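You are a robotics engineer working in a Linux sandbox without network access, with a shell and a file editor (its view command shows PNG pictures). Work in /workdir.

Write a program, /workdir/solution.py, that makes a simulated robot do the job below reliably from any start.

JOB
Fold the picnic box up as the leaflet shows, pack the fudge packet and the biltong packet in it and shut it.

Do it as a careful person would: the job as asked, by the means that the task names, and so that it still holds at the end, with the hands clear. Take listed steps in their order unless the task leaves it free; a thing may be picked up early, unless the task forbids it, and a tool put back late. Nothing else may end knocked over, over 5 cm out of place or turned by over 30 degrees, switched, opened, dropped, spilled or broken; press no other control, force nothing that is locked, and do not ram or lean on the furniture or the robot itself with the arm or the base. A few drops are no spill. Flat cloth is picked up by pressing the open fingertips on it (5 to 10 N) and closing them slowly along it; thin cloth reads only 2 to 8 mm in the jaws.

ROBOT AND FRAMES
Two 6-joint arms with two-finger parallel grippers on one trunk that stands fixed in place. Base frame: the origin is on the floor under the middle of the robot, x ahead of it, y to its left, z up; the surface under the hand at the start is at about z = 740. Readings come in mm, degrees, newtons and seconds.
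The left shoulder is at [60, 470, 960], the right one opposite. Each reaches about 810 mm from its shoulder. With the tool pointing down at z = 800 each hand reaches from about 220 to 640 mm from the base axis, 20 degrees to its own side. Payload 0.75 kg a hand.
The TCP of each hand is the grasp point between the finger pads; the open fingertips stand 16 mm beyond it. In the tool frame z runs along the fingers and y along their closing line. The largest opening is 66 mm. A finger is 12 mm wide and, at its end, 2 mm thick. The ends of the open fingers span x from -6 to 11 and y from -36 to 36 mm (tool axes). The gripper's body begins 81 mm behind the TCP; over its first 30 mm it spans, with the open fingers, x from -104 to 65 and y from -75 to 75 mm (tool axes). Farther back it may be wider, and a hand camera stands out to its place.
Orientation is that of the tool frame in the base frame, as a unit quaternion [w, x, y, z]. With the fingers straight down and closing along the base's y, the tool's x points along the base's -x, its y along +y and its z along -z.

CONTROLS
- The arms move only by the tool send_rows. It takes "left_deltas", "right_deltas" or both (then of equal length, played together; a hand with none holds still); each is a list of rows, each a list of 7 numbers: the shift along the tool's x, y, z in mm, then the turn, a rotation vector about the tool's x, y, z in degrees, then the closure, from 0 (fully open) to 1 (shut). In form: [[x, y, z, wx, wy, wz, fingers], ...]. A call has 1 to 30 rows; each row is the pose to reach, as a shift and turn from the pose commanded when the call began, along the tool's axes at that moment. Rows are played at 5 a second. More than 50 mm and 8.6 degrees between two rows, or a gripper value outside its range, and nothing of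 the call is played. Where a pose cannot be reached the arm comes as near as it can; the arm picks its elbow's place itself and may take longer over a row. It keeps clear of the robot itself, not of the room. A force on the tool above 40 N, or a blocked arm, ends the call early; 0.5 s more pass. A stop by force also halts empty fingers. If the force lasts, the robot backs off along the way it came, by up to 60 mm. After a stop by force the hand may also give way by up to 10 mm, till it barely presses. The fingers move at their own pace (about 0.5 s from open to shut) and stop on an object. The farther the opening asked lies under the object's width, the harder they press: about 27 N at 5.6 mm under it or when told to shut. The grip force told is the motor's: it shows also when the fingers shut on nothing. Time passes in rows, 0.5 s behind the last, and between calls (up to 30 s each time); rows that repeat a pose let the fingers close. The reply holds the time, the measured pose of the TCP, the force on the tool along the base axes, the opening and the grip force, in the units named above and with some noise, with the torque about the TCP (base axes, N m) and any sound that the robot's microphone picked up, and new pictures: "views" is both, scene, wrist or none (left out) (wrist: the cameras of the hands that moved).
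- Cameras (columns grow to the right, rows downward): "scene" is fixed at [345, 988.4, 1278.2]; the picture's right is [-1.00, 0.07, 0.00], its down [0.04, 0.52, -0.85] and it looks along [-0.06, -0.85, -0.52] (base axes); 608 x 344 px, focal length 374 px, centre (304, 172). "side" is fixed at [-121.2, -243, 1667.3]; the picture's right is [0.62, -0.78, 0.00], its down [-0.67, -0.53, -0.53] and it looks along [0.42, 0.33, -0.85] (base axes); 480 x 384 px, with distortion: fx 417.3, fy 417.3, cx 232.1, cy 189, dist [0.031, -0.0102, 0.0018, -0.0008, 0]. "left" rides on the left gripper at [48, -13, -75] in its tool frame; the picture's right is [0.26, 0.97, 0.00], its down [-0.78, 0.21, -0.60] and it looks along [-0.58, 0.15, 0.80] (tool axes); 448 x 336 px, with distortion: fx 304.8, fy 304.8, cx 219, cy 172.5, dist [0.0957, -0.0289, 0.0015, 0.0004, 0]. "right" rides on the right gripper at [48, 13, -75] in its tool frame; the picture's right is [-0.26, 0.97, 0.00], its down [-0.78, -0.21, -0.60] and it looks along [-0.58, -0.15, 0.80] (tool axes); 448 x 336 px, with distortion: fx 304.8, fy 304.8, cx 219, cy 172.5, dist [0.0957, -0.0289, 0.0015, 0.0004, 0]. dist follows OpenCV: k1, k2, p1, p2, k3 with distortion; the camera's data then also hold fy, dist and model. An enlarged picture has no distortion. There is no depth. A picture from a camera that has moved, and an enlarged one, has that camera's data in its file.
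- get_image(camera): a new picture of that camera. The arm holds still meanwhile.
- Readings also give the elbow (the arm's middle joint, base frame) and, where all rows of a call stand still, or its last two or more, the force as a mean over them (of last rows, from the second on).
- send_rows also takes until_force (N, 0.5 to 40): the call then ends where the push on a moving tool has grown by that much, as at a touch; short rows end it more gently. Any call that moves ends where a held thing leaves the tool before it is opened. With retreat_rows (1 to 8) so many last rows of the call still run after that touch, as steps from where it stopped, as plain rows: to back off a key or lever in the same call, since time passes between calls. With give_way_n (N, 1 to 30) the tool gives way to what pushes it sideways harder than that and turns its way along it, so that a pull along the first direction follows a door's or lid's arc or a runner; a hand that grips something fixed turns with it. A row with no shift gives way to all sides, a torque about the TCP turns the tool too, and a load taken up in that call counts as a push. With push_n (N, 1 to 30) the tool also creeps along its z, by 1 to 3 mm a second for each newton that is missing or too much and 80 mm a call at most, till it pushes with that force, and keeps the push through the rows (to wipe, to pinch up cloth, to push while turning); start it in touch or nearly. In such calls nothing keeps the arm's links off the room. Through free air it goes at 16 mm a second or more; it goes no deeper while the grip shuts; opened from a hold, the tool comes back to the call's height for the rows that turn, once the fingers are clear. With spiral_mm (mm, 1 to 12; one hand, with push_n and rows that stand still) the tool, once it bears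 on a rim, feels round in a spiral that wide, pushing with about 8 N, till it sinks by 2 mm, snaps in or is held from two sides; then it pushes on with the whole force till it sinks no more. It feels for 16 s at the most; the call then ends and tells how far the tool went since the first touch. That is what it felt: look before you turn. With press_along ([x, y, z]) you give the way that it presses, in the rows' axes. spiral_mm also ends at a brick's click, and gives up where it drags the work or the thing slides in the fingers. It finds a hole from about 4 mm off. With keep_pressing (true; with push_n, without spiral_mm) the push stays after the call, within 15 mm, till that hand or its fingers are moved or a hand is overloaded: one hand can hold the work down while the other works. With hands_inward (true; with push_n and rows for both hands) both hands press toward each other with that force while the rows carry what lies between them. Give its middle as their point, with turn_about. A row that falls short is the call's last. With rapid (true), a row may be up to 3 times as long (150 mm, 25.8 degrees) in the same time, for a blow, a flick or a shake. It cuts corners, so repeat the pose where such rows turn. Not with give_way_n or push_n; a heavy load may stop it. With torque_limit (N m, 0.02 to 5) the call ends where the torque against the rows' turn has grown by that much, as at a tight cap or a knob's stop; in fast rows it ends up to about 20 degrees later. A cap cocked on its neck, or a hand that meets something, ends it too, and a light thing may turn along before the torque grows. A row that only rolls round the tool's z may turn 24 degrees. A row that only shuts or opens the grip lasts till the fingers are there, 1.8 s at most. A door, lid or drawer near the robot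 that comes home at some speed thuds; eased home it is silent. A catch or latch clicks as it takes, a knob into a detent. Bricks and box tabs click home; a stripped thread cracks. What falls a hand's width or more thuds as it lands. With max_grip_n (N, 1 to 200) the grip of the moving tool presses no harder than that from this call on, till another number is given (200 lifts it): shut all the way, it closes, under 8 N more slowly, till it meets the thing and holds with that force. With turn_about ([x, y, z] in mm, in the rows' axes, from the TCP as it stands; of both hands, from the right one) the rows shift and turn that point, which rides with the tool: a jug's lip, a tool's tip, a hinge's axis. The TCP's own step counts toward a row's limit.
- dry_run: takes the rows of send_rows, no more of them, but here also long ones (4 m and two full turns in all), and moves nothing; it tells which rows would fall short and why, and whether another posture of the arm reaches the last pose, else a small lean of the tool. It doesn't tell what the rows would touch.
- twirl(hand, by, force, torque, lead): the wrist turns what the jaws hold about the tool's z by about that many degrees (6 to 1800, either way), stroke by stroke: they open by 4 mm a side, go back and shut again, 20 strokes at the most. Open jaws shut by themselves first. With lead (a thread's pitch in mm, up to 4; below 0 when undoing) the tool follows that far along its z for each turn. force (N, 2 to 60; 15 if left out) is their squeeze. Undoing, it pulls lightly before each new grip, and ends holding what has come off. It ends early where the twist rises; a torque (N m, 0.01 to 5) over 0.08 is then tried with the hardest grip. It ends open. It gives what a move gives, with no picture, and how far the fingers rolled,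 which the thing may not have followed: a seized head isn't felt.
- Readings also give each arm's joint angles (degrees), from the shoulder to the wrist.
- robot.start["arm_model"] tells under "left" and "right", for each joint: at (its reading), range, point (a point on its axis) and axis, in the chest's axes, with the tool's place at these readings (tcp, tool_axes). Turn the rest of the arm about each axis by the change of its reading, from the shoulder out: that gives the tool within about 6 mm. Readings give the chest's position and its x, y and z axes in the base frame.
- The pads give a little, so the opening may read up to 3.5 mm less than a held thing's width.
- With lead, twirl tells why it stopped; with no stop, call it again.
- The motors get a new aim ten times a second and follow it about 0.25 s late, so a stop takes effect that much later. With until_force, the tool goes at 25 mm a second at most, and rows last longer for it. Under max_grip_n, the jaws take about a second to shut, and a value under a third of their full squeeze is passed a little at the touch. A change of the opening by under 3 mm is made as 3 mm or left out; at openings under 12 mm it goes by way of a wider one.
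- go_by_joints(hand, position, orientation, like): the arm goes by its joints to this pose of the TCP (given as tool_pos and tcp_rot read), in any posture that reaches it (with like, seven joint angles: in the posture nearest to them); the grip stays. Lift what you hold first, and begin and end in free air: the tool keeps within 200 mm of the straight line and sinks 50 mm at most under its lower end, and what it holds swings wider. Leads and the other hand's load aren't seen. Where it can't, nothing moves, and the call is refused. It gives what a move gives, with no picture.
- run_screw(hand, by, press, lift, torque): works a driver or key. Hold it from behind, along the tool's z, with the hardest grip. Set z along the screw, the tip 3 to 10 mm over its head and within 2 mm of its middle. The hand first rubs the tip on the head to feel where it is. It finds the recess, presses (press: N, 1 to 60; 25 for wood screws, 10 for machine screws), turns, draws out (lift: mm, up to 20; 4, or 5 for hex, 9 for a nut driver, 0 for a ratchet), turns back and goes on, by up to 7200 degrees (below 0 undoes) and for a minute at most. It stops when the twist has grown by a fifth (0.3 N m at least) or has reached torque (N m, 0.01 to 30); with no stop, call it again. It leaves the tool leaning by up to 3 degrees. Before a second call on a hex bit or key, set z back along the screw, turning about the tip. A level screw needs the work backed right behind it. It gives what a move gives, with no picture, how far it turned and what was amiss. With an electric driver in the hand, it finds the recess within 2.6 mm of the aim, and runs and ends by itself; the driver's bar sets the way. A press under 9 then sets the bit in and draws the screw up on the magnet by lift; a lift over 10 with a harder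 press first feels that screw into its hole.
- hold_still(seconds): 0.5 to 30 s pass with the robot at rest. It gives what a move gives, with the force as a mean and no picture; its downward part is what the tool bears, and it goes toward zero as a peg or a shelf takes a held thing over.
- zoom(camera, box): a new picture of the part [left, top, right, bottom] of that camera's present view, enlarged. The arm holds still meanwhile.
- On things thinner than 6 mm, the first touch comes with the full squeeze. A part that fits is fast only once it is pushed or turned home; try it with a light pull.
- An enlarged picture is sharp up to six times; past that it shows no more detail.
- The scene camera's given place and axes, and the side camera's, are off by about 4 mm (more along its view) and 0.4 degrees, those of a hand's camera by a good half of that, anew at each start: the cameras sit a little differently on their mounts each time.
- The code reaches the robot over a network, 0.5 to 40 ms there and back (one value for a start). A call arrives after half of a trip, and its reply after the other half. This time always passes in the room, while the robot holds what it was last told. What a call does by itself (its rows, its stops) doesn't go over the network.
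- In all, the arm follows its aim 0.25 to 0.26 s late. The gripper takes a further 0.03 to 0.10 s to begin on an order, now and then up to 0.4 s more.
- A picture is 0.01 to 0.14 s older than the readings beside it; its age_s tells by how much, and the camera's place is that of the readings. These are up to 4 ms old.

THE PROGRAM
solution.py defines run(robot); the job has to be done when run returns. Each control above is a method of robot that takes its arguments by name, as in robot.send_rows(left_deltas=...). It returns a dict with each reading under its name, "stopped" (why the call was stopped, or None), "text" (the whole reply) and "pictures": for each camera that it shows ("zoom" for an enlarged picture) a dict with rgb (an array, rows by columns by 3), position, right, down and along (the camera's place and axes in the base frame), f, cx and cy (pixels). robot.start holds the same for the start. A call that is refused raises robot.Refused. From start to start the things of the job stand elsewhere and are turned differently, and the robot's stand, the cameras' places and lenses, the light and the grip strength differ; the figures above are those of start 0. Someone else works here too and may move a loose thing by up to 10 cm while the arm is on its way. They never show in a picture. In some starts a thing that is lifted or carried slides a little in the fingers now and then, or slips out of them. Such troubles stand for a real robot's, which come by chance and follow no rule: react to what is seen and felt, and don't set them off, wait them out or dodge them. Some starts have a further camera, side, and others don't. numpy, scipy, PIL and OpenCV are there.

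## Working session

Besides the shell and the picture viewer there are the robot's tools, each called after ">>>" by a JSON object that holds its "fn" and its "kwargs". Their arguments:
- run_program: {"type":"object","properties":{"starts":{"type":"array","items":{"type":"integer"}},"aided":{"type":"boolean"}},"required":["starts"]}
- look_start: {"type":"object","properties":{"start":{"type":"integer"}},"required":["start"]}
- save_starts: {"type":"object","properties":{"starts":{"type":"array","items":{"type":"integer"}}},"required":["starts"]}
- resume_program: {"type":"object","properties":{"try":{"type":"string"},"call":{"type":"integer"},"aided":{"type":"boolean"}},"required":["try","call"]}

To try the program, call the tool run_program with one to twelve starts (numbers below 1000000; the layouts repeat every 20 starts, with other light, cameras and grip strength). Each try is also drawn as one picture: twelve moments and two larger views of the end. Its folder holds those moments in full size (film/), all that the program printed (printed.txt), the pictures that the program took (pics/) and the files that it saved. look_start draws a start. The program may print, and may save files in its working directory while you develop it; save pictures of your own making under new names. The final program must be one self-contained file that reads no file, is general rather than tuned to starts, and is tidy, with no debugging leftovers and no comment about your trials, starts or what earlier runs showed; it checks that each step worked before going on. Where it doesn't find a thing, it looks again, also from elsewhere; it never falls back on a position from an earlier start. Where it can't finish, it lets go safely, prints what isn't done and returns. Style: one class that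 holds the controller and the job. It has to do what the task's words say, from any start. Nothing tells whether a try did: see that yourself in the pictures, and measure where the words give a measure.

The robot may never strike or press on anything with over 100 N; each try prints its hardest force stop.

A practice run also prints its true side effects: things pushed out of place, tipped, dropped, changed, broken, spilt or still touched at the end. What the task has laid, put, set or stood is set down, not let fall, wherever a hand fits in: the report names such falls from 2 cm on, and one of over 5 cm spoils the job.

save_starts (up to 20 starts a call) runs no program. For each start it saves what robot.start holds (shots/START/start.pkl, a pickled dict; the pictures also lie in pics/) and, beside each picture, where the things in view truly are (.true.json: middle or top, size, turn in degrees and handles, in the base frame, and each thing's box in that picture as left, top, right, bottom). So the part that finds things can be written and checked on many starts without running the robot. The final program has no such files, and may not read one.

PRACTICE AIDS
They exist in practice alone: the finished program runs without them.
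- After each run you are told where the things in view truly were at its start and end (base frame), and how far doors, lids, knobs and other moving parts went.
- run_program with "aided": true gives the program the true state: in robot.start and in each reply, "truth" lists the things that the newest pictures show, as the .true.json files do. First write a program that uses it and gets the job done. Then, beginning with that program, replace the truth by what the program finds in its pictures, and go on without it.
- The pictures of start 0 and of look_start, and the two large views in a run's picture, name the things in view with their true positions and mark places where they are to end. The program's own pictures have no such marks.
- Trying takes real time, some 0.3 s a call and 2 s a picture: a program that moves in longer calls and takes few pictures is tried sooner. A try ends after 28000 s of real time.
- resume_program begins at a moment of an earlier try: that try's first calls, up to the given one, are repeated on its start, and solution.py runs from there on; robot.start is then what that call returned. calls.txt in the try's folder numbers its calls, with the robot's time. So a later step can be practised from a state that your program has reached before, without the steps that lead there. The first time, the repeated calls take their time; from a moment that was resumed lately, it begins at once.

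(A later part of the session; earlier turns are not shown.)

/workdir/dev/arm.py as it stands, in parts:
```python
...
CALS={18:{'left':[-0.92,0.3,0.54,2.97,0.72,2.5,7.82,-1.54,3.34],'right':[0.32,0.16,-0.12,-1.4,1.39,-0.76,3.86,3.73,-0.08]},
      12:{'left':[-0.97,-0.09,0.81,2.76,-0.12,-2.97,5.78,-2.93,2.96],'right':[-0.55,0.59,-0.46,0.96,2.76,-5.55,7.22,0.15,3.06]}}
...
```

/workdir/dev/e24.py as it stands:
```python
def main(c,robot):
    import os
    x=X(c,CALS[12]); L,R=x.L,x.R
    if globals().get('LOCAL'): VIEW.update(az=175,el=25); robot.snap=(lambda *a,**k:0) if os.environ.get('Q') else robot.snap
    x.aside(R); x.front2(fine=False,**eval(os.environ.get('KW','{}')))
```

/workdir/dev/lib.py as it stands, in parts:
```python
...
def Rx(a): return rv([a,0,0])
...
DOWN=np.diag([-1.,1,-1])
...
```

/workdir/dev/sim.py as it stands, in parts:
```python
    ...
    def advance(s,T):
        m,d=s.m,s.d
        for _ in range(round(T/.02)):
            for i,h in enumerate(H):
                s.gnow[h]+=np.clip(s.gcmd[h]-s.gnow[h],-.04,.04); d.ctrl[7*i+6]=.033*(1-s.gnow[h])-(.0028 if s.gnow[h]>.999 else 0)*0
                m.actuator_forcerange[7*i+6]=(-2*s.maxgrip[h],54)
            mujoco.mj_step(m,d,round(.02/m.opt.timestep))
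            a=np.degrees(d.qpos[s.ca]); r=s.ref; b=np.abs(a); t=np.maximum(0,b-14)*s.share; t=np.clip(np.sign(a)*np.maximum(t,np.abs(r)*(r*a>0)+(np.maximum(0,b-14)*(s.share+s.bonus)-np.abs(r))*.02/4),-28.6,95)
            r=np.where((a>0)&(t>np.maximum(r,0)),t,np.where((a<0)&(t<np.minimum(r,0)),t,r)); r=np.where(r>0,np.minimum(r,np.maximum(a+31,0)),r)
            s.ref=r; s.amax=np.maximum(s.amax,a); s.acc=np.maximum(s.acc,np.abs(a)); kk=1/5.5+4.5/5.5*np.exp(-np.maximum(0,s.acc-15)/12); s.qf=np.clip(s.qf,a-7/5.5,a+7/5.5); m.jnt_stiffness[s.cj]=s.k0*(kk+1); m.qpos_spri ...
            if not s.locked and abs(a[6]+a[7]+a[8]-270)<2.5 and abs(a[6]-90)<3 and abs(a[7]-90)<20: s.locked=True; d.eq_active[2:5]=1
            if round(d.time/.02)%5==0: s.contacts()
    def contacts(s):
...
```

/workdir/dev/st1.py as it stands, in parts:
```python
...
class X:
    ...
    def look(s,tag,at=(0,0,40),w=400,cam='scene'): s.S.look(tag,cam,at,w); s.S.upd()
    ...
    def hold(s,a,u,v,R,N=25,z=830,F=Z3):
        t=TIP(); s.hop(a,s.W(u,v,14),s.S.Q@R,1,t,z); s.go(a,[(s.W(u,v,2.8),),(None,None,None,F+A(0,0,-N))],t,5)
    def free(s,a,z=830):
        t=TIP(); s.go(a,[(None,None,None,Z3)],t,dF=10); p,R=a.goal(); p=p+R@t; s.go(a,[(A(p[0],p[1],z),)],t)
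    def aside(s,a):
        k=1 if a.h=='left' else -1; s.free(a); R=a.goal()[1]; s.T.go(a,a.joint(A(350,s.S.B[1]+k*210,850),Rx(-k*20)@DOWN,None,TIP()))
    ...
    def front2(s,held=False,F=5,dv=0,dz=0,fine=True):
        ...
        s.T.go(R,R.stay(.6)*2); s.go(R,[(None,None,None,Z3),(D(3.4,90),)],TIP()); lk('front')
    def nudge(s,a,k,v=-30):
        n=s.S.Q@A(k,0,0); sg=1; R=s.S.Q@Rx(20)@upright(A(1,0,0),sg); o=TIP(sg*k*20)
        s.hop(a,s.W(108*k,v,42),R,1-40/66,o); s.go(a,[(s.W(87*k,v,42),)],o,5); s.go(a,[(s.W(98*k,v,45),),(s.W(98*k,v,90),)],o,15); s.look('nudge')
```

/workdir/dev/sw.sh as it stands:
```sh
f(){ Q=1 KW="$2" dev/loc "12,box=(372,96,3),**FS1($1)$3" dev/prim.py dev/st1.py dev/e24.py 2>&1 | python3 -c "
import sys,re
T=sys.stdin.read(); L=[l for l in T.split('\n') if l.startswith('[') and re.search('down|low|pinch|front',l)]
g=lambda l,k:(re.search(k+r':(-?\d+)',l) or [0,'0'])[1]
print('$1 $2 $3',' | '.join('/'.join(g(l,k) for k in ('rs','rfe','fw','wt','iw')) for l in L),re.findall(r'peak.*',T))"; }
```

View /workdir/dev/m.png

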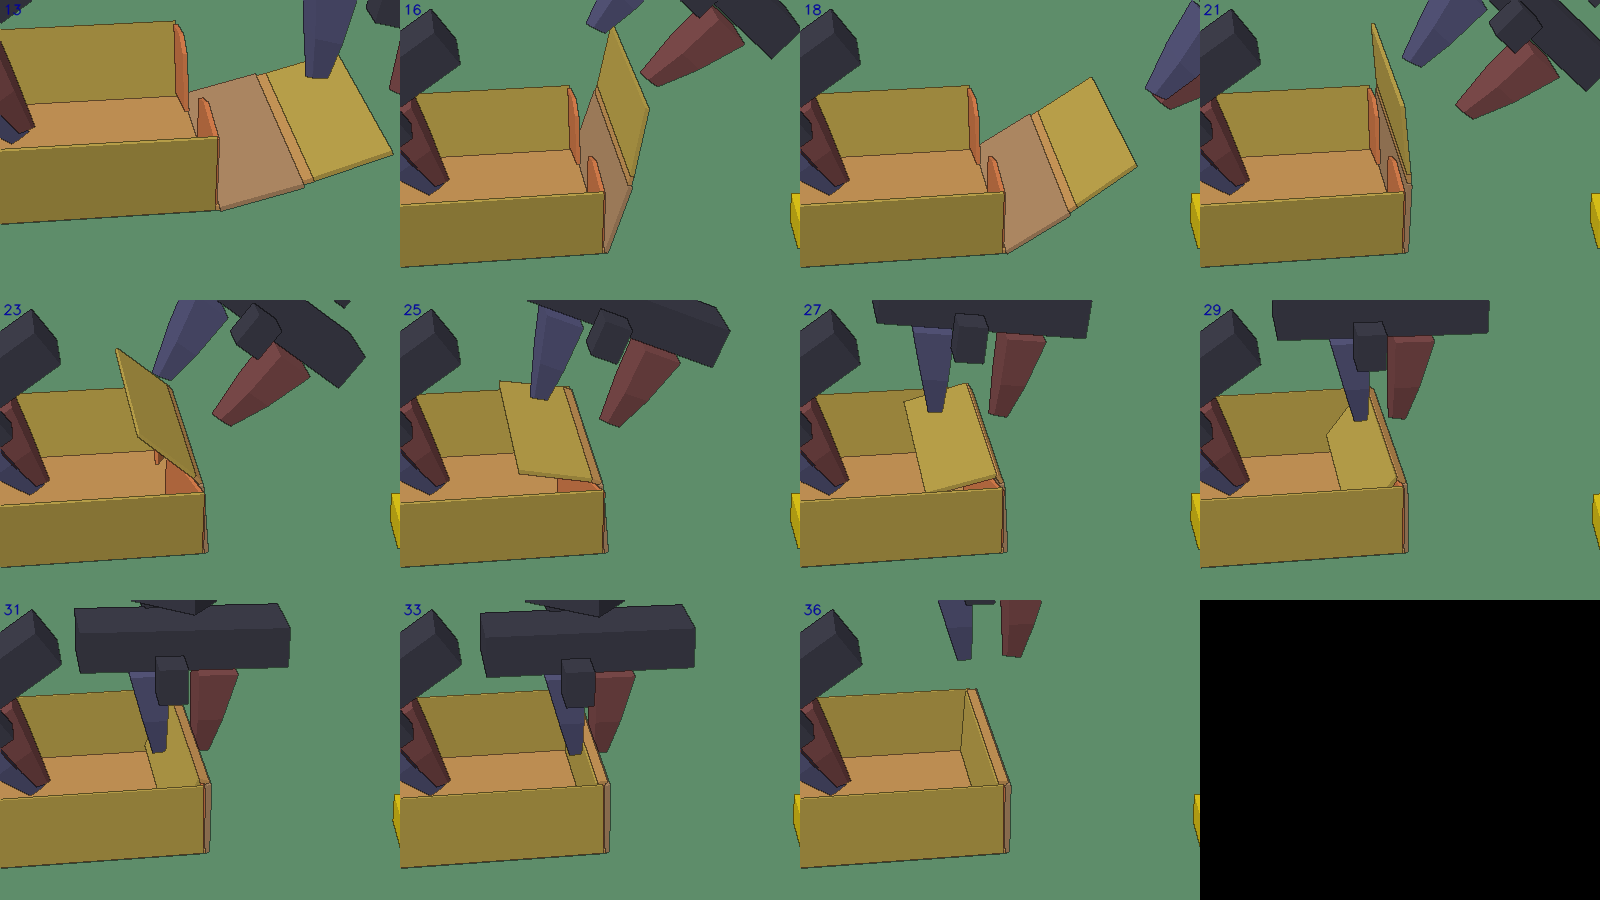

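```bash
cd /workdir; python3 - <<'E'
s=open('dev/sim.py').read()
s=s.replace("            mujoco.mj_step(m,d,round(.02/m.opt.timestep))\n","            if _ or d.time>0: mujoco.mj_step(m,d,round(.02/m.opt.timestep))\n")
open('dev/sim.py','w').write(s)
E
. dev/sw.sh; (for a in 85,98 85,75; do f $a {}; done) & (for a in 85,85 89,98,82; do f $a {}; done); wait
cat > dev/e23.py <<'E'
def main(c,robot):
    x=X(c,CALS[12]); x.free(x.L); x.aside(x.L); x.nudge(x.R,1); x.nudge(x.R,-1); x.aside(x.R); x.front2(); x.aside(x.R); x.free(x.L); x.look('end')
E
dev/loc "12,box=(372,96,3),**FS1(79,98)" dev/prim.py dev/st1.py dev/e23.py | grep -v '^  ' | cut -c1-140
dev/rs 032_start12 127 dev/arm.py dev/prim.py dev/st1.py dev/e23.py
```

```text
85,98 {}  85/98/91/41/9 | 86/99/91/75/11 | 88/94/91/78/43 | 88/93/91/79/78 | 89/91/89/84/75 | 89/90/90/90/90 | 89/90/89/88/88 ['peak 37 {}']
85,85 {}  85/93/91/42/9 | 87/95/90/77/10 | 90/93/91/93/23 | 90/91/91/94/60 | 90/90/90/93/65 | 89/90/90/91/90 | 89/89/89/88/88 ['peak 38 {}']
85,75 {}  78/99/92/38/10 | 83/106/92/60/24 | 85/94/91/54/71 | 86/92/90/56/100 | 87/90/89/66/94 | 89/90/90/90/91 | 89/89/89/88/88 ['peak 37 {}']
89,98,82 {}  89/98/91/42/9 | 89/98/90/78/10 | 91/94/91/98/20 | 90/92/91/96/59 | 90/91/90/95/63 | 90/90/90/91/90 | 89/90/89/88/88 ['peak 37 {}']
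0.3s real, 6s sim, peak 9 {}
near {'left upper|right fore2': (-57, 0), 'left upper|right wrist': (-65, 0), 'left upper|right rail': (-50, 0), 'left upper|right mount': (
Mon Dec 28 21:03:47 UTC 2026Traceback (most recent call last):
  File "<string>", line 13, in hop
  File "<string>", line 38, in joint
  File "<string>", line 15, in ik
ValueError: right unreachable [461.9  62.8 844.2]
```

```bash
cd /workdir; sed -i 's/def nudge(s,a,k,v=-30):/def nudge(s,a,k,v=30):/; s/R=s.S.Q@Rx(20)@upright(A(1,0,0),sg)/R=s.S.Q@Rx(-15)@upright(A(1,0,0),sg)/' dev/st1.py
sed -i 's/if round(d.time\/.02)%5==0: s.contacts()/if round(d.time\/.02)%5==0 and d.time>0: s.contacts()/' dev/sim.py
cat > dev/e23.py <<'E'
def main(c,robot):
    x=X(c,CALS[12]); x.free(x.L); x.aside(x.R); x.nudge(x.L,1); x.nudge(x.L,-1); x.front2(); x.aside(x.R); x.free(x.L); x.look('end')
E
dev/loc "12,box=(372,96,3),**FS1(79,98)" dev/prim.py dev/st1.py dev/e23.py | grep -v '^  ' | cut -c1-140
dev/rs 032_start12 127 dev/arm.py dev/prim.py dev/st1.py dev/e23.py
```

```text
[10] nudge t=13.98 rs:79 ls:79 rbe:95 lbe:95 rfe:98 lfe:98 [361.9, 96.6, 741.4] 2.2 0
[15] nudge t=19.58 rs:79 ls:79 rbe:95 lbe:95 rfe:98 lfe:98 [372.2, 98.3, 741.4] 3.0 0
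[25] lift t=36.88 rs:79 ls:79 rbe:95 lbe:95 rfe:98 lfe:98 fw:13 wt:1 iw:1 [372.4, 99.2, 741.3] 3.1 0
[28] 72 t=41.48 rs:79 ls:79 rbe:95 lbe:95 rfe:98 lfe:98 fw:71 wt:4 iw:3 [372.5, 99.4, 741.3] 3.1 0
[30] rest t=43.18 rs:79 ls:79 rbe:95 lbe:95 rfe:98 lfe:98 fw:31 wt:1 iw:1 [372.5, 99.4, 741.3] 3.1 0
[33] up t=47.18 rs:79 ls:79 rbe:95 lbe:95 rfe:98 lfe:98 fw:87 wt:4 iw:3 [372.5, 99.5, 741.3] 3.2 0
[35] down t=48.68 rs:79 ls:79 rbe:95 lbe:95 rfe:107 lfe:107 fw:94 wt:36 iw:10 [372.5, 99.6, 741.3] 3.2 0
[37] down t=49.78 rs:82 ls:82 rbe:95 lbe:95 rfe:112 lfe:112 fw:94 wt:61 iw:16 [372.6, 99.7, 741.3] 3.2 0
[39] down t=50.88 rs:84 ls:84 rbe:95 lbe:95 rfe:106 lfe:106 fw:92 wt:28 iw:76 [373.1, 100.4, 741.3] 3.4 0
[41] down t=51.98 rs:86 ls:86 rbe:95 lbe:95 rfe:93 lfe:93 fw:91 wt:55 iw:91 [373.4, 100.9, 741.3] 3.6 0
[43] low t=53.48 rs:88 ls:88 rbe:95 lbe:95 rfe:90 lfe:90 fw:88 wt:72 iw:88 [373.5, 100.9, 741.3] 3.6 0

[45] pinch t=54.78 rs:89 ls:89 rbe:95 lbe:95 rfe:90 lfe:90 fw:89 wt:90 iw:91 [373.5, 101.0, 741.3] 3.6 0
[48] front t=57.18 rs:89 ls:89 rbe:95 lbe:95 rfe:90 lfe:90 fw:89 wt:88 iw:88 [373.5, 101.0, 741.3] 3.6 0
[54] end t=62.68 rs:89 ls:89 rbe:95 lbe:95 rfe:90 lfe:90 fw:89 wt:88 iw:88 [373.5, 101.0, 741.4] 3.6 0
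8.0s real, 63s sim, peak 48 {}
near {}
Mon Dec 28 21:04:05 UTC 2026
```

```bash
cd /workdir; cat > dev/e23.py <<'E'
def main(c,robot):
    x=X(c,CALS[12]); x.aside(x.L); x.hold(x.R,0,-20,Rx(32)@DOWN,20); x.nudge(x.L,1,50); x.nudge(x.L,-1,50); x.aside(x.L); x.aside(x.R); x.front2(); x.aside(x.R); x.free(x.L); x.look('end')
E
dev/loc "12,box=(372,96,3),**FS1(79,98)" dev/prim.py dev/st1.py dev/e23.py | grep -v '^  ' | cut -c1-140 | sed -n '1,3p;13,20p'
dev/rs 032_start12 127 dev/arm.py dev/prim.py dev/st1.py dev/e23.py
```

```text
[11] nudge t=16.88 rs:86 ls:79 rbe:95 lbe:95 rfe:98 lfe:98 [372.0, 96.1, 741.3] 3.0 0
[16] nudge t=22.48 rs:86 ls:86 rbe:95 lbe:95 rfe:98 lfe:98 [372.0, 96.1, 741.3] 3.0 0
[32] lift t=46.98 rs:86 ls:86 rbe:95 lbe:95 rfe:98 lfe:98 fw:13 wt:1 iw:1 [372.0, 96.7, 741.3] 3.1 0
[52] pinch t=64.88 rs:89 ls:89 rbe:95 lbe:95 rfe:90 lfe:90 fw:90 wt:90 iw:90 [372.2, 97.5, 741.3] 3.3 0
[55] front t=67.28 rs:89 ls:89 rbe:95 lbe:95 rfe:90 lfe:90 fw:89 wt:88 iw:88 [372.2, 97.5, 741.3] 3.3 0
[61] end t=72.78 rs:89 ls:89 rbe:95 lbe:95 rfe:90 lfe:90 fw:89 wt:88 iw:88 [372.1, 97.5, 741.4] 3.3 0
10.0s real, 73s sim, peak 37 {}
near {'left rail|right rail': (12, 49)}
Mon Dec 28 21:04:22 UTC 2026
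```

>>> {"fn": "resume_program", "kwargs": {"try": "032_start12", "call": 127, "aided": true}}

```text
start 12: the program ran to its end; ended at 293 s after 48 calls; force stops 0; side effects: picnic is still touched; picnic roll is still touched; picnic inner is still touched; picture: runs/036_start12/film.png
truly, at the start (base frame, mm): picnic box middle [375.0, 124.0, 741.0], turned 8.0 degrees; fudge packet middle [304.0, -193.0, 751.0], turned -94.0 degrees; picnic box inside top [375.0, 126.0, 743.0], turned 8.0 degrees; biltong packet middle [424.0, -258.0, 751.0], turned 177.0 degrees; picnic box left side middle [263.0, 109.0, 741.0], turned to 0.0 degrees (shut 90.0, open 0.0); picnic box front wall middle [391.0, 7.0, 741.0], turned to -0.0 degrees (shut 90.0, open 0.0); picnic box left front ear middle [279.0, -7.0, 741.0], turned to -0.0 degrees (shut 90.0, open 0.0); picnic box wall top middle [395.0, -22.0, 741.0], turned to -0.0 degrees (shut 90.0, open 0.0); picnic box inner wall middle [399.0, -52.0, 741.0], turned to -0.0 degrees (shut 90.0, open 0.0); picnic box right side middle [487.0, 140.0, 741.0], turned to 0.0 degrees (shut 90.0, open 0.0); picnic box back wall middle [359.0, 242.0, 741.0], turned to -0.0 degrees (shut 90.0, open 0.0); picnic box right front ear middle [503.0, 23.0, 741.0], turned to -0.0 degrees (shut 90.0, open 0.0); picnic box left back ear middle [247.0, 225.0, 741.0], turned to 0.0 degrees (shut 90.0, open 0.0); picnic box right back ear middle [471.0, 256.0, 741.0], turned to 0.0 degrees (shut 90.0, open 0.0); picnic box lid middle [344.0, 354.0, 741.0], turned to 0.0 degrees (shut 90.0, open 0.0); soap mould leaflet middle [676.0, -126.0, 873.0], turned 90.0 degrees
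truly, at the end (base frame, mm): picnic box middle [375.0, 95.0, 741.0], turned 5.0 degrees; fudge packet middle [304.0, -193.0, 751.0], turned -94.0 degrees; picnic box inside top [375.0, 97.0, 743.0], turned 5.0 degrees; biltong packet middle [424.0, -258.0, 751.0], turned 177.0 degrees; picnic box inner wall middle [381.0, 30.0, 823.0], turned to 4.6 degrees (shut 90.0, open 0.0); picnic box wall top middle [382.0, 20.0, 796.0], turned to 0.4 degrees (shut 90.0, open 0.0); picnic box front wall middle [383.0, 11.0, 767.0], turned to 105.9 degrees (shut 90.0, open 0.0); picnic box left front ear middle [299.0, 24.0, 773.0], turned to 145.4 degrees (shut 90.0, open 0.0); picnic box right front ear middle [463.0, 39.0, 773.0], turned to 145.3 degrees (shut 90.0, open 0.0); picnic box left back ear middle [296.0, 170.0, 777.0], turned to 102.2 degrees (shut 90.0, open 0.0); picnic box right back ear middle [437.0, 186.0, 778.0], turned to 98.2 degrees (shut 90.0, open 0.0); picnic box back wall middle [364.0, 213.0, 742.0], turned to 0.0 degrees (shut 90.0, open 0.0); picnic box left side middle [278.0, 86.0, 766.0], turned to 66.0 degrees (shut 90.0, open 0.0); picnic box right side middle [472.0, 105.0, 766.0], turned to 66.0 degrees (shut 90.0, open 0.0); picnic box lid middle [353.0, 326.0, 742.0], turned to -0.0 degrees (shut 90.0, open 0.0); picnic box left lid wing middle [250.0, 319.0, 742.0], turned to 0.0 degrees (shut 90.0, open 0.0)
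truly, parts that move: picnic box left side turns from 90 (shut) to 0 (open) degrees: 0 at the start, 0 to 89 on the way, 66 at the end; picnic box front wall turns from 90 (shut) to 0 (open) degrees: -0 at the start, -0 to 105.9 on the way, 105.9 at the end; picnic box left front ear turns from 90 (shut) to 0 (open) degrees: -0 at the start, -0 to 150.7 on the way, 145.4 at the end; picnic box wall top turns from 90 (shut) to 0 (open) degrees: -0 at the start, -1.2 to 13.7 on the way, 0.4 at the end; picnic box inner wall turns from 90 (shut) to 0 (open) degrees: -0 at the start, -1 to 31.5 on the way, 4.6 at the end; picnic box right side turns from 90 (shut) to 0 (open) degrees: 0 at the start, 0 to 86.4 on the way, 66 at the end; picnic box back wall turns from 90 (shut) to 0 (open) degrees: -0 at the start, -0 to -0 on the way, 0 at the end; picnic box right front ear turns from 90 (shut) to 0 (open) degrees: -0 at the start, -0 to 152.2 on the way, 145.3 at the end
```

```bash
cd /workdir; dev/show 5 0.5
```

```text
[139] nudge t=246.8 ls:80 lfe:98 rs:86 rfe:98 lbe:102 rbe:98 [372.0, 95.0, 741.0] 5.0 0
[144] nudge t=252.5 ls:88 lfe:98 rs:86 rfe:98 lbe:102 rbe:98 [372.0, 95.0, 741.0] 5.0 0
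   stroke from 0.05 to 42: off -7.8 gf 1.7 tip [   0.5 -167.1   77.7]
[160] lift t=277.3 ls:88 fw:10 lfe:98 wt:-1 iw:-1 rs:86 rfe:98 lbe:102 rbe:98 [373.0, 95.0, 741.0] 5.0 0
[163] 72 t=281.8 ls:88 fw:67 lfe:98 wt:7 iw:6 rs:86 rfe:98 lbe:102 rbe:98 [373.0, 95.0, 741.0] 5.0 0
[165] rest t=283.5 ls:88 fw:32 lfe:98 wt:2 iw:2 rs:86 rfe:98 lbe:102 rbe:98 [369.0, 90.0, 741.0] 2.0 0
[168] up t=287.6 ls:88 fw:50 lfe:98 wt:5 iw:26 rs:86 rfe:98 lbe:102 rbe:98 [375.0, 95.0, 741.0] 5.0 0
[170] down t=289.1 ls:88 fw:91 lfe:98 wt:3 iw:22 rs:86 rfe:98 lbe:102 rbe:98 [375.0, 95.0, 741.0] 5.0 0
    right +y [ -2.3 -52.7  93. ] -y [ -2.6 -90.4  61.2] F [-4.7 -5.1 11.1] T [-13.6  16.3 -10. ] gap 49.3 gf 0.1 dq [-0.4  0.7  0.9 -1.1 -0.5 -0.3]
[172] down t=290.4 ls:87 fw:91 lfe:117 wt:7 iw:22 rs:86 rfe:114 lbe:102 rbe:98 [375.0, 95.0, 741.0] 5.0 0
    right +y [ -1.6 -42.8  81.8] -y [ -2.2 -88.7  60.9] F [-10.6 -14.6  24.5] T [-63.   46.9 -19. ] gap 50.4 gf 0.1 dq [-0.2  1.9  1.1 -0.5 -1.5 -1. ]
[174] down t=291.5 ls:72 fw:104 lfe:151 wt:5 iw:18 rs:72 rfe:152 lbe:102 rbe:98 [375.0, 95.0, 741.0] 5.0 0
    right +y [ -2.6 -41.4  64.8] -y [ -2.6 -76.1  59.1] F [-7.6 -8.  24. ] T [-41.3  31.  -11. ] gap 35.2 gf 0.6 dq [-0.7  1.8  2.  -0.9 -0.9 -0.2]
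STOPPED stopped in row 3 (right hand): the held thing left the tool; the commanded pose is now the measured one
Traceback (most recent call last):
  File "solution.py", line 500, in run
    try: main(c,robot)
         ~~~~^^^^^^^^^
  File "solution.py", line 495, in main
    x=X(c,CALS[12]); x.aside(x.L); x.hold(x.R,0,-20,Rx(32)@DOWN,20); x.nudge(x.L,1,50); x.nudge(x.L,-1,50); x.aside(x.L); x.aside(x.R); x.front2(); x.aside(x.R); x.free(x.L); x.look('end')
                                                                                                                                        ~~~~~~~~^^
  File "solution.py", line 488, in front2
    s.T.go(R,s.track(R,pts[i:j],None,-1)); lk('down'); fine and s.tips(R)
    ~~~~~~^^^^^^^^^^^^^^^^^^^^^^^^^^^^^^^
  File "solution.py", line 282, in go
    def go(s,a,path,**kw): return s.run(**{a.h[0].upper():path},**kw)
                                  ~~~~~^^^^^^^^^^^^^^^^^^^^^^^^^^^^^^
  File "solution.py", line 280, in run
    if r['stopped']: raise RuntimeError(r['stopped'])
                     ^^^^^^^^^^^^^^^^^^^^^^^^^^^^^^^^
RuntimeError: stopped in row 3 (right hand): the held thing left the tool; the commanded pose is now the measured one
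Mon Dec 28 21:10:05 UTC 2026
```

View /workdir/dev/m.png

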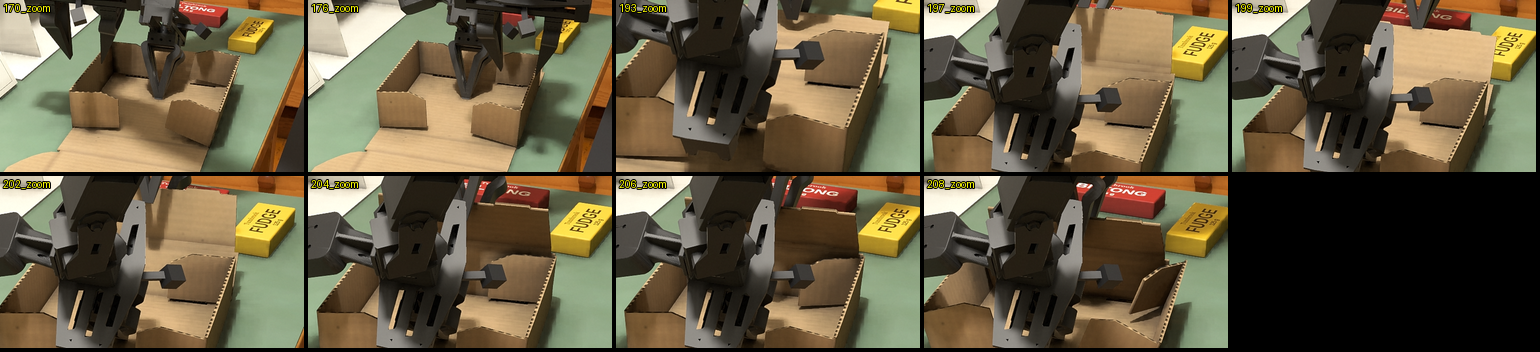

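```bash
cd /workdir; ls; ls dev; wc -l dev/*.py; cat dev/arm.py
```

```text
__pycache__
dev
pics
runs
shots
solution.py
start0
_st.py
an.py
arm.py
ba.py
blank.png
blank_raw.png
cal.py
e1.py
e10.py
e11.py
e12.py
e13.py
e14.py
e15.py
e16.py
e17.py
e18.py
e19.py
e2.py
e20.py
e21.py
e22.py
e23.py
e24.py
e3.py
e4.py
e5.py
e6.py
e7.py
e8.py
e9.py
geo.py
kin.py
lib.py
loc
m.png
m2.png
mk
mont.py
prim.py
rs
scene0.png
scene12.png
scene18.png
scene6.png
show
sim.py
st1.py
states.py
stiff.py
summ.py
sw.sh
t.py
tail.py
vis.py
    1 dev/_st.py
   10 dev/an.py
   99 dev/arm.py
   38 dev/ba.py
   32 dev/cal.py
   23 dev/e1.py
   15 dev/e10.py
   10 dev/e11.py
   25 dev/e12.py
   37 dev/e13.py
   17 dev/e14.py
   45 dev/e15.py
    4 dev/e16.py
   22 dev/e17.py
    4 dev/e18.py
    7 dev/e19.py
   28 dev/e2.py
    8 dev/e20.py
    4 dev/e21.py
   11 dev/e22.py
    2 dev/e23.py
    5 dev/e24.py
   20 dev/e3.py
   25 dev/e4.py
   20 dev/e5.py
   18 dev/e6.py
   17 dev/e7.py
   12 dev/e8.py
   10 dev/e9.py
   42 dev/geo.py
   36 dev/kin.py
   91 dev/lib.py
   16 dev/mont.py
   23 dev/prim.py
  165 dev/sim.py
  152 dev/st1.py
    7 dev/states.py
   11 dev/stiff.py
   17 dev/summ.py
   20 dev/t.py
    7 dev/tail.py
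   91 dev/vis.py
 1247 total
FRIC=A(.3,.68,.3,.1,.2,.3)
KJ=A(60,265,227,60,45,10.4)*math.pi/180
CALS={18:{'left':[-0.92,0.3,0.54,2.97,0.72,2.5,7.82,-1.54,3.34],'right':[0.32,0.16,-0.12,-1.4,1.39,-0.76,3.86,3.73,-0.08]},
      12:{'left':[-0.97,-0.09,0.81,2.76,-0.12,-2.97,5.78,-2.93,2.96],'right':[-0.55,0.59,-0.46,0.96,2.76,-5.55,7.22,0.15,3.06]}}
def TIP(y=0): return A(2.5,y,16)
Z3=np.zeros(3)
class Hand:
    def __init__(s,c,h,cal):
        s.c,s.h=c,h; s.dq,s.sh=A(*cal[:6]),A(*cal[6:9]); s.dir=np.zeros(6); s.trim=A(0,-.2,.1,0,-.1,0)
        s.q=s.qm(); s.g=c.g[h]; s.load=np.zeros(6); s.F=np.zeros(3)
    def qm(s): return ik(s.h,*s.c.meas(s.h))
    def fk(s,q): p,R=fk(s.h,q+s.dq); return p+s.sh,R
    def ik(s,p,R):
        q=ik(s.h,p-s.sh,R)
        if q is None: raise ValueError(f'{s.h} unreachable {p}')
        q=q-s.dq
        if (q<LIM[:,0]+1).any() or (q>LIM[:,1]-1).any(): raise ValueError(f'{s.h} joint limit {q} at {p}')
        return q
    def pose(s): return s.fk(s.qm())
    def goal(s): return s.fk(s.q)
    def at(s,pt): p,R=s.pose(); return p+R@pt
    def bend(s,q,F,pt):
        if not F.any(): return np.zeros(6)
        p,R,J,_,_=fk(s.h,q+s.dq,True)
        return J.T@np.r_[F,np.cross(R@pt,F)]/1000/KJ
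    def line(s,wps,pt=Z3,mm=25,deg=6,dF=5):
        p0,R0=s.goal(); p0=p0+R0@pt; g=s.g; F0=s.F; out=[]
        for w in wps:
            p,R,g1,F=(list(w)+[None]*3)[:4]
            p=p0 if p is None else p; R=R0 if R is None else R; g=g if g1 is None else g1; F=F0 if F is None else A(*F)
            d=lg(R0.T@R); n=max(1,math.ceil(np.linalg.norm(p-p0)/mm),math.ceil(np.linalg.norm(d)/deg),math.ceil(np.linalg.norm(F-F0)/dF))
            for i in range(1,n+1):
                Ri=R0@rv(d*i/n); q=s.ik(p0+(p-p0)*i/n-Ri@pt,Ri); Fi=F0+(F-F0)*i/n
                out.append((q,g,Fi,s.bend(q,Fi,pt)))
            p0,R0,F0=p,R,F
        return out
    def joint(s,p,R,g=None,pt=Z3):
        q0,q1=s.q,s.ik(p-R@pt,R); n=1; g=s.g if g is None else g
        while True:
            P=[fk(s.h,q0+(q1-q0)*i/n) for i in range(n+1)]
            if all(np.linalg.norm(a[0]-b[0])<=33 and np.linalg.norm(lg(a[1].T@b[1]))<=6.2 for a,b in zip(P,P[1:])): break
            n+=1
        return [(q0+(q1-q0)*i/n,g,Z3,np.zeros(6)) for i in range(1,n+1)]
    def stay(s,g=None): return [(s.q,s.g if g is None else g,s.F,s.load)]
    def rows(s,path):
        out=[]
        for q,g,F,load in path:
            s.dir=np.clip(s.dir+(q+load-s.q-s.load)/0.12,-1,1); s.q,s.g,s.F,s.load=q,g,F,load
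            out.append((*fk(s.h,q+load+s.dir*FRIC+s.trim),g))
        return out
class Two:
    def __init__(s,c,cal):
        s.c=c; s.L=Hand(c,'left',cal['left']); s.R=Hand(c,'right',cal['right']); c.two=s
        if c.RS:
            for a in (s.L,s.R):
                q,g,d,t,F,l=c.RS['two'][a.h]; a.q,a.g,a.dir,a.trim,a.F,a.load=A(*q),g,A(*d),A(*t),A(*F),A(*l)
    def run(s,L=None,R=None,hold=0,**kw):
        r=s.c.play({a.h:a.rows(p+[p[-1]]*hold) for a,p in ((s.L,L),(s.R,R)) if p},**kw)
        for k in r:
            if 'reach' in k or 'short' in k or 'clear' in k: raise RuntimeError(f'{k} {r[k]}')
        if r['stopped']: raise RuntimeError(r['stopped'])
        return r
    def go(s,a,path,**kw): return s.run(**{a.h[0].upper():path},**kw)
    def settle(s,*hands,n=3,tol=1.2,rot=.5):
        for k in range(n):
            paths={}
            for a in hands:
                e=a.q-a.qm(); d=a.goal()[0]-a.pose()[0]
                if np.linalg.norm(d)>tol or np.linalg.norm(lg(a.goal()[1].T@a.pose()[1]))>rot:
                    step=np.where(np.abs(e)>0.08,e*.8,0)
                    a.dir=np.where(step!=0,np.sign(step),a.dir); a.trim=np.clip(a.trim+step,-2,2)
                    paths[a.h[0].upper()]=a.stay()
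            if not paths: break
            s.run(**paths)
    def state(s): return {a.h:(a.q.tolist(),a.g,a.dir.tolist(),a.trim.tolist(),a.F.tolist(),a.load.tolist()) for a in (s.L,s.R)}
class Scene:
    def __init__(s,c,T):
        s.c,s.T=c,T; s.upd()
    def upd(s):
        t=s.c.truth; s.B=A(*t['picnic box']['centre']); s.B[2]=740; yaw=t['picnic box']['yaw']
        ps=[(A(*t[n]['pivot']),v) for n,v in (('front wall',-91.5),('back wall',91.7)) if n in t and t[n]['t']==t['picnic box']['t']]
        if len(ps)==2:
            d=ps[1][0]-ps[0][0]; yaw=(yaw+np.degrees(np.arctan2(-d[0],d[1])))/2
        s.Q=Rz(yaw)
    def W(s,u,v,z): return s.B+s.Q@A(u,v,z)
    def inv(s,p): return s.Q.T@(p-s.B)
    def look(s,tag,cam='scene',at=(0,0,50),w=450):
        c=s.c; c.zoom_at(cam,s.W(*at),w); b=c.truth['picnic box']
        print(f"[{len(c.log)-1+c.call0}] {tag} t={c.r['time']}",' '.join(''.join(w[0] for w in k.split())+f':{v:.0f}' for k,v in c.angles().items() if abs(v)>0.5),b['centre'],b['yaw'],b['tilt'])
    def tip(s,a,pt,tag=''):
        p,R=a.goal(); print(f"   {tag} {a.h} tip {s.inv(a.at(pt))} goal {s.inv(p+R@pt)} F {s.c.force(a.h)} gap {s.c.r[a.h+'_finger_gap']}")
    def tips(s,a,tag=''):
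        g=s.c.r[a.h+'_finger_gap']
        print(f"   {tag} {a.h} +y {s.inv(a.at(TIP(g/2)))} -y {s.inv(a.at(TIP(-g/2)))} F {s.Q.T@s.c.force(a.h)} T {s.Q.T@A(*s.c.r[a.h+'_ft_torque'])*100} gap {g} gf {s.c.r[a.h+'_grasp_force']} dq {a.q-a.qm()}")
def tipzoom(c,h,pt,w=36):
    if globals().get('LOCAL'): a=getattr(c.two,h[0].upper()); c.zoom_at('scene',a.at(pt),w*3); return
    cam=c.cams[h]; Rm=np.array([[.26,.97,0],[-.78,.21,-.6],[-.58,.15,.8]] if h=='left' else [[-.26,.97,0],[-.78,-.21,-.6],[-.58,-.15,.8]])
    d=Rm@(pt-A(48,-13 if h=='left' else 13,-75)); u,v=219+304.8*d[0]/d[2],172.5+304.8*d[1]/d[2]; r=w/2*304.8/d[2]
    c.zoom(h,[u-r,v-r*.75,u+r,v+r*.75])
```

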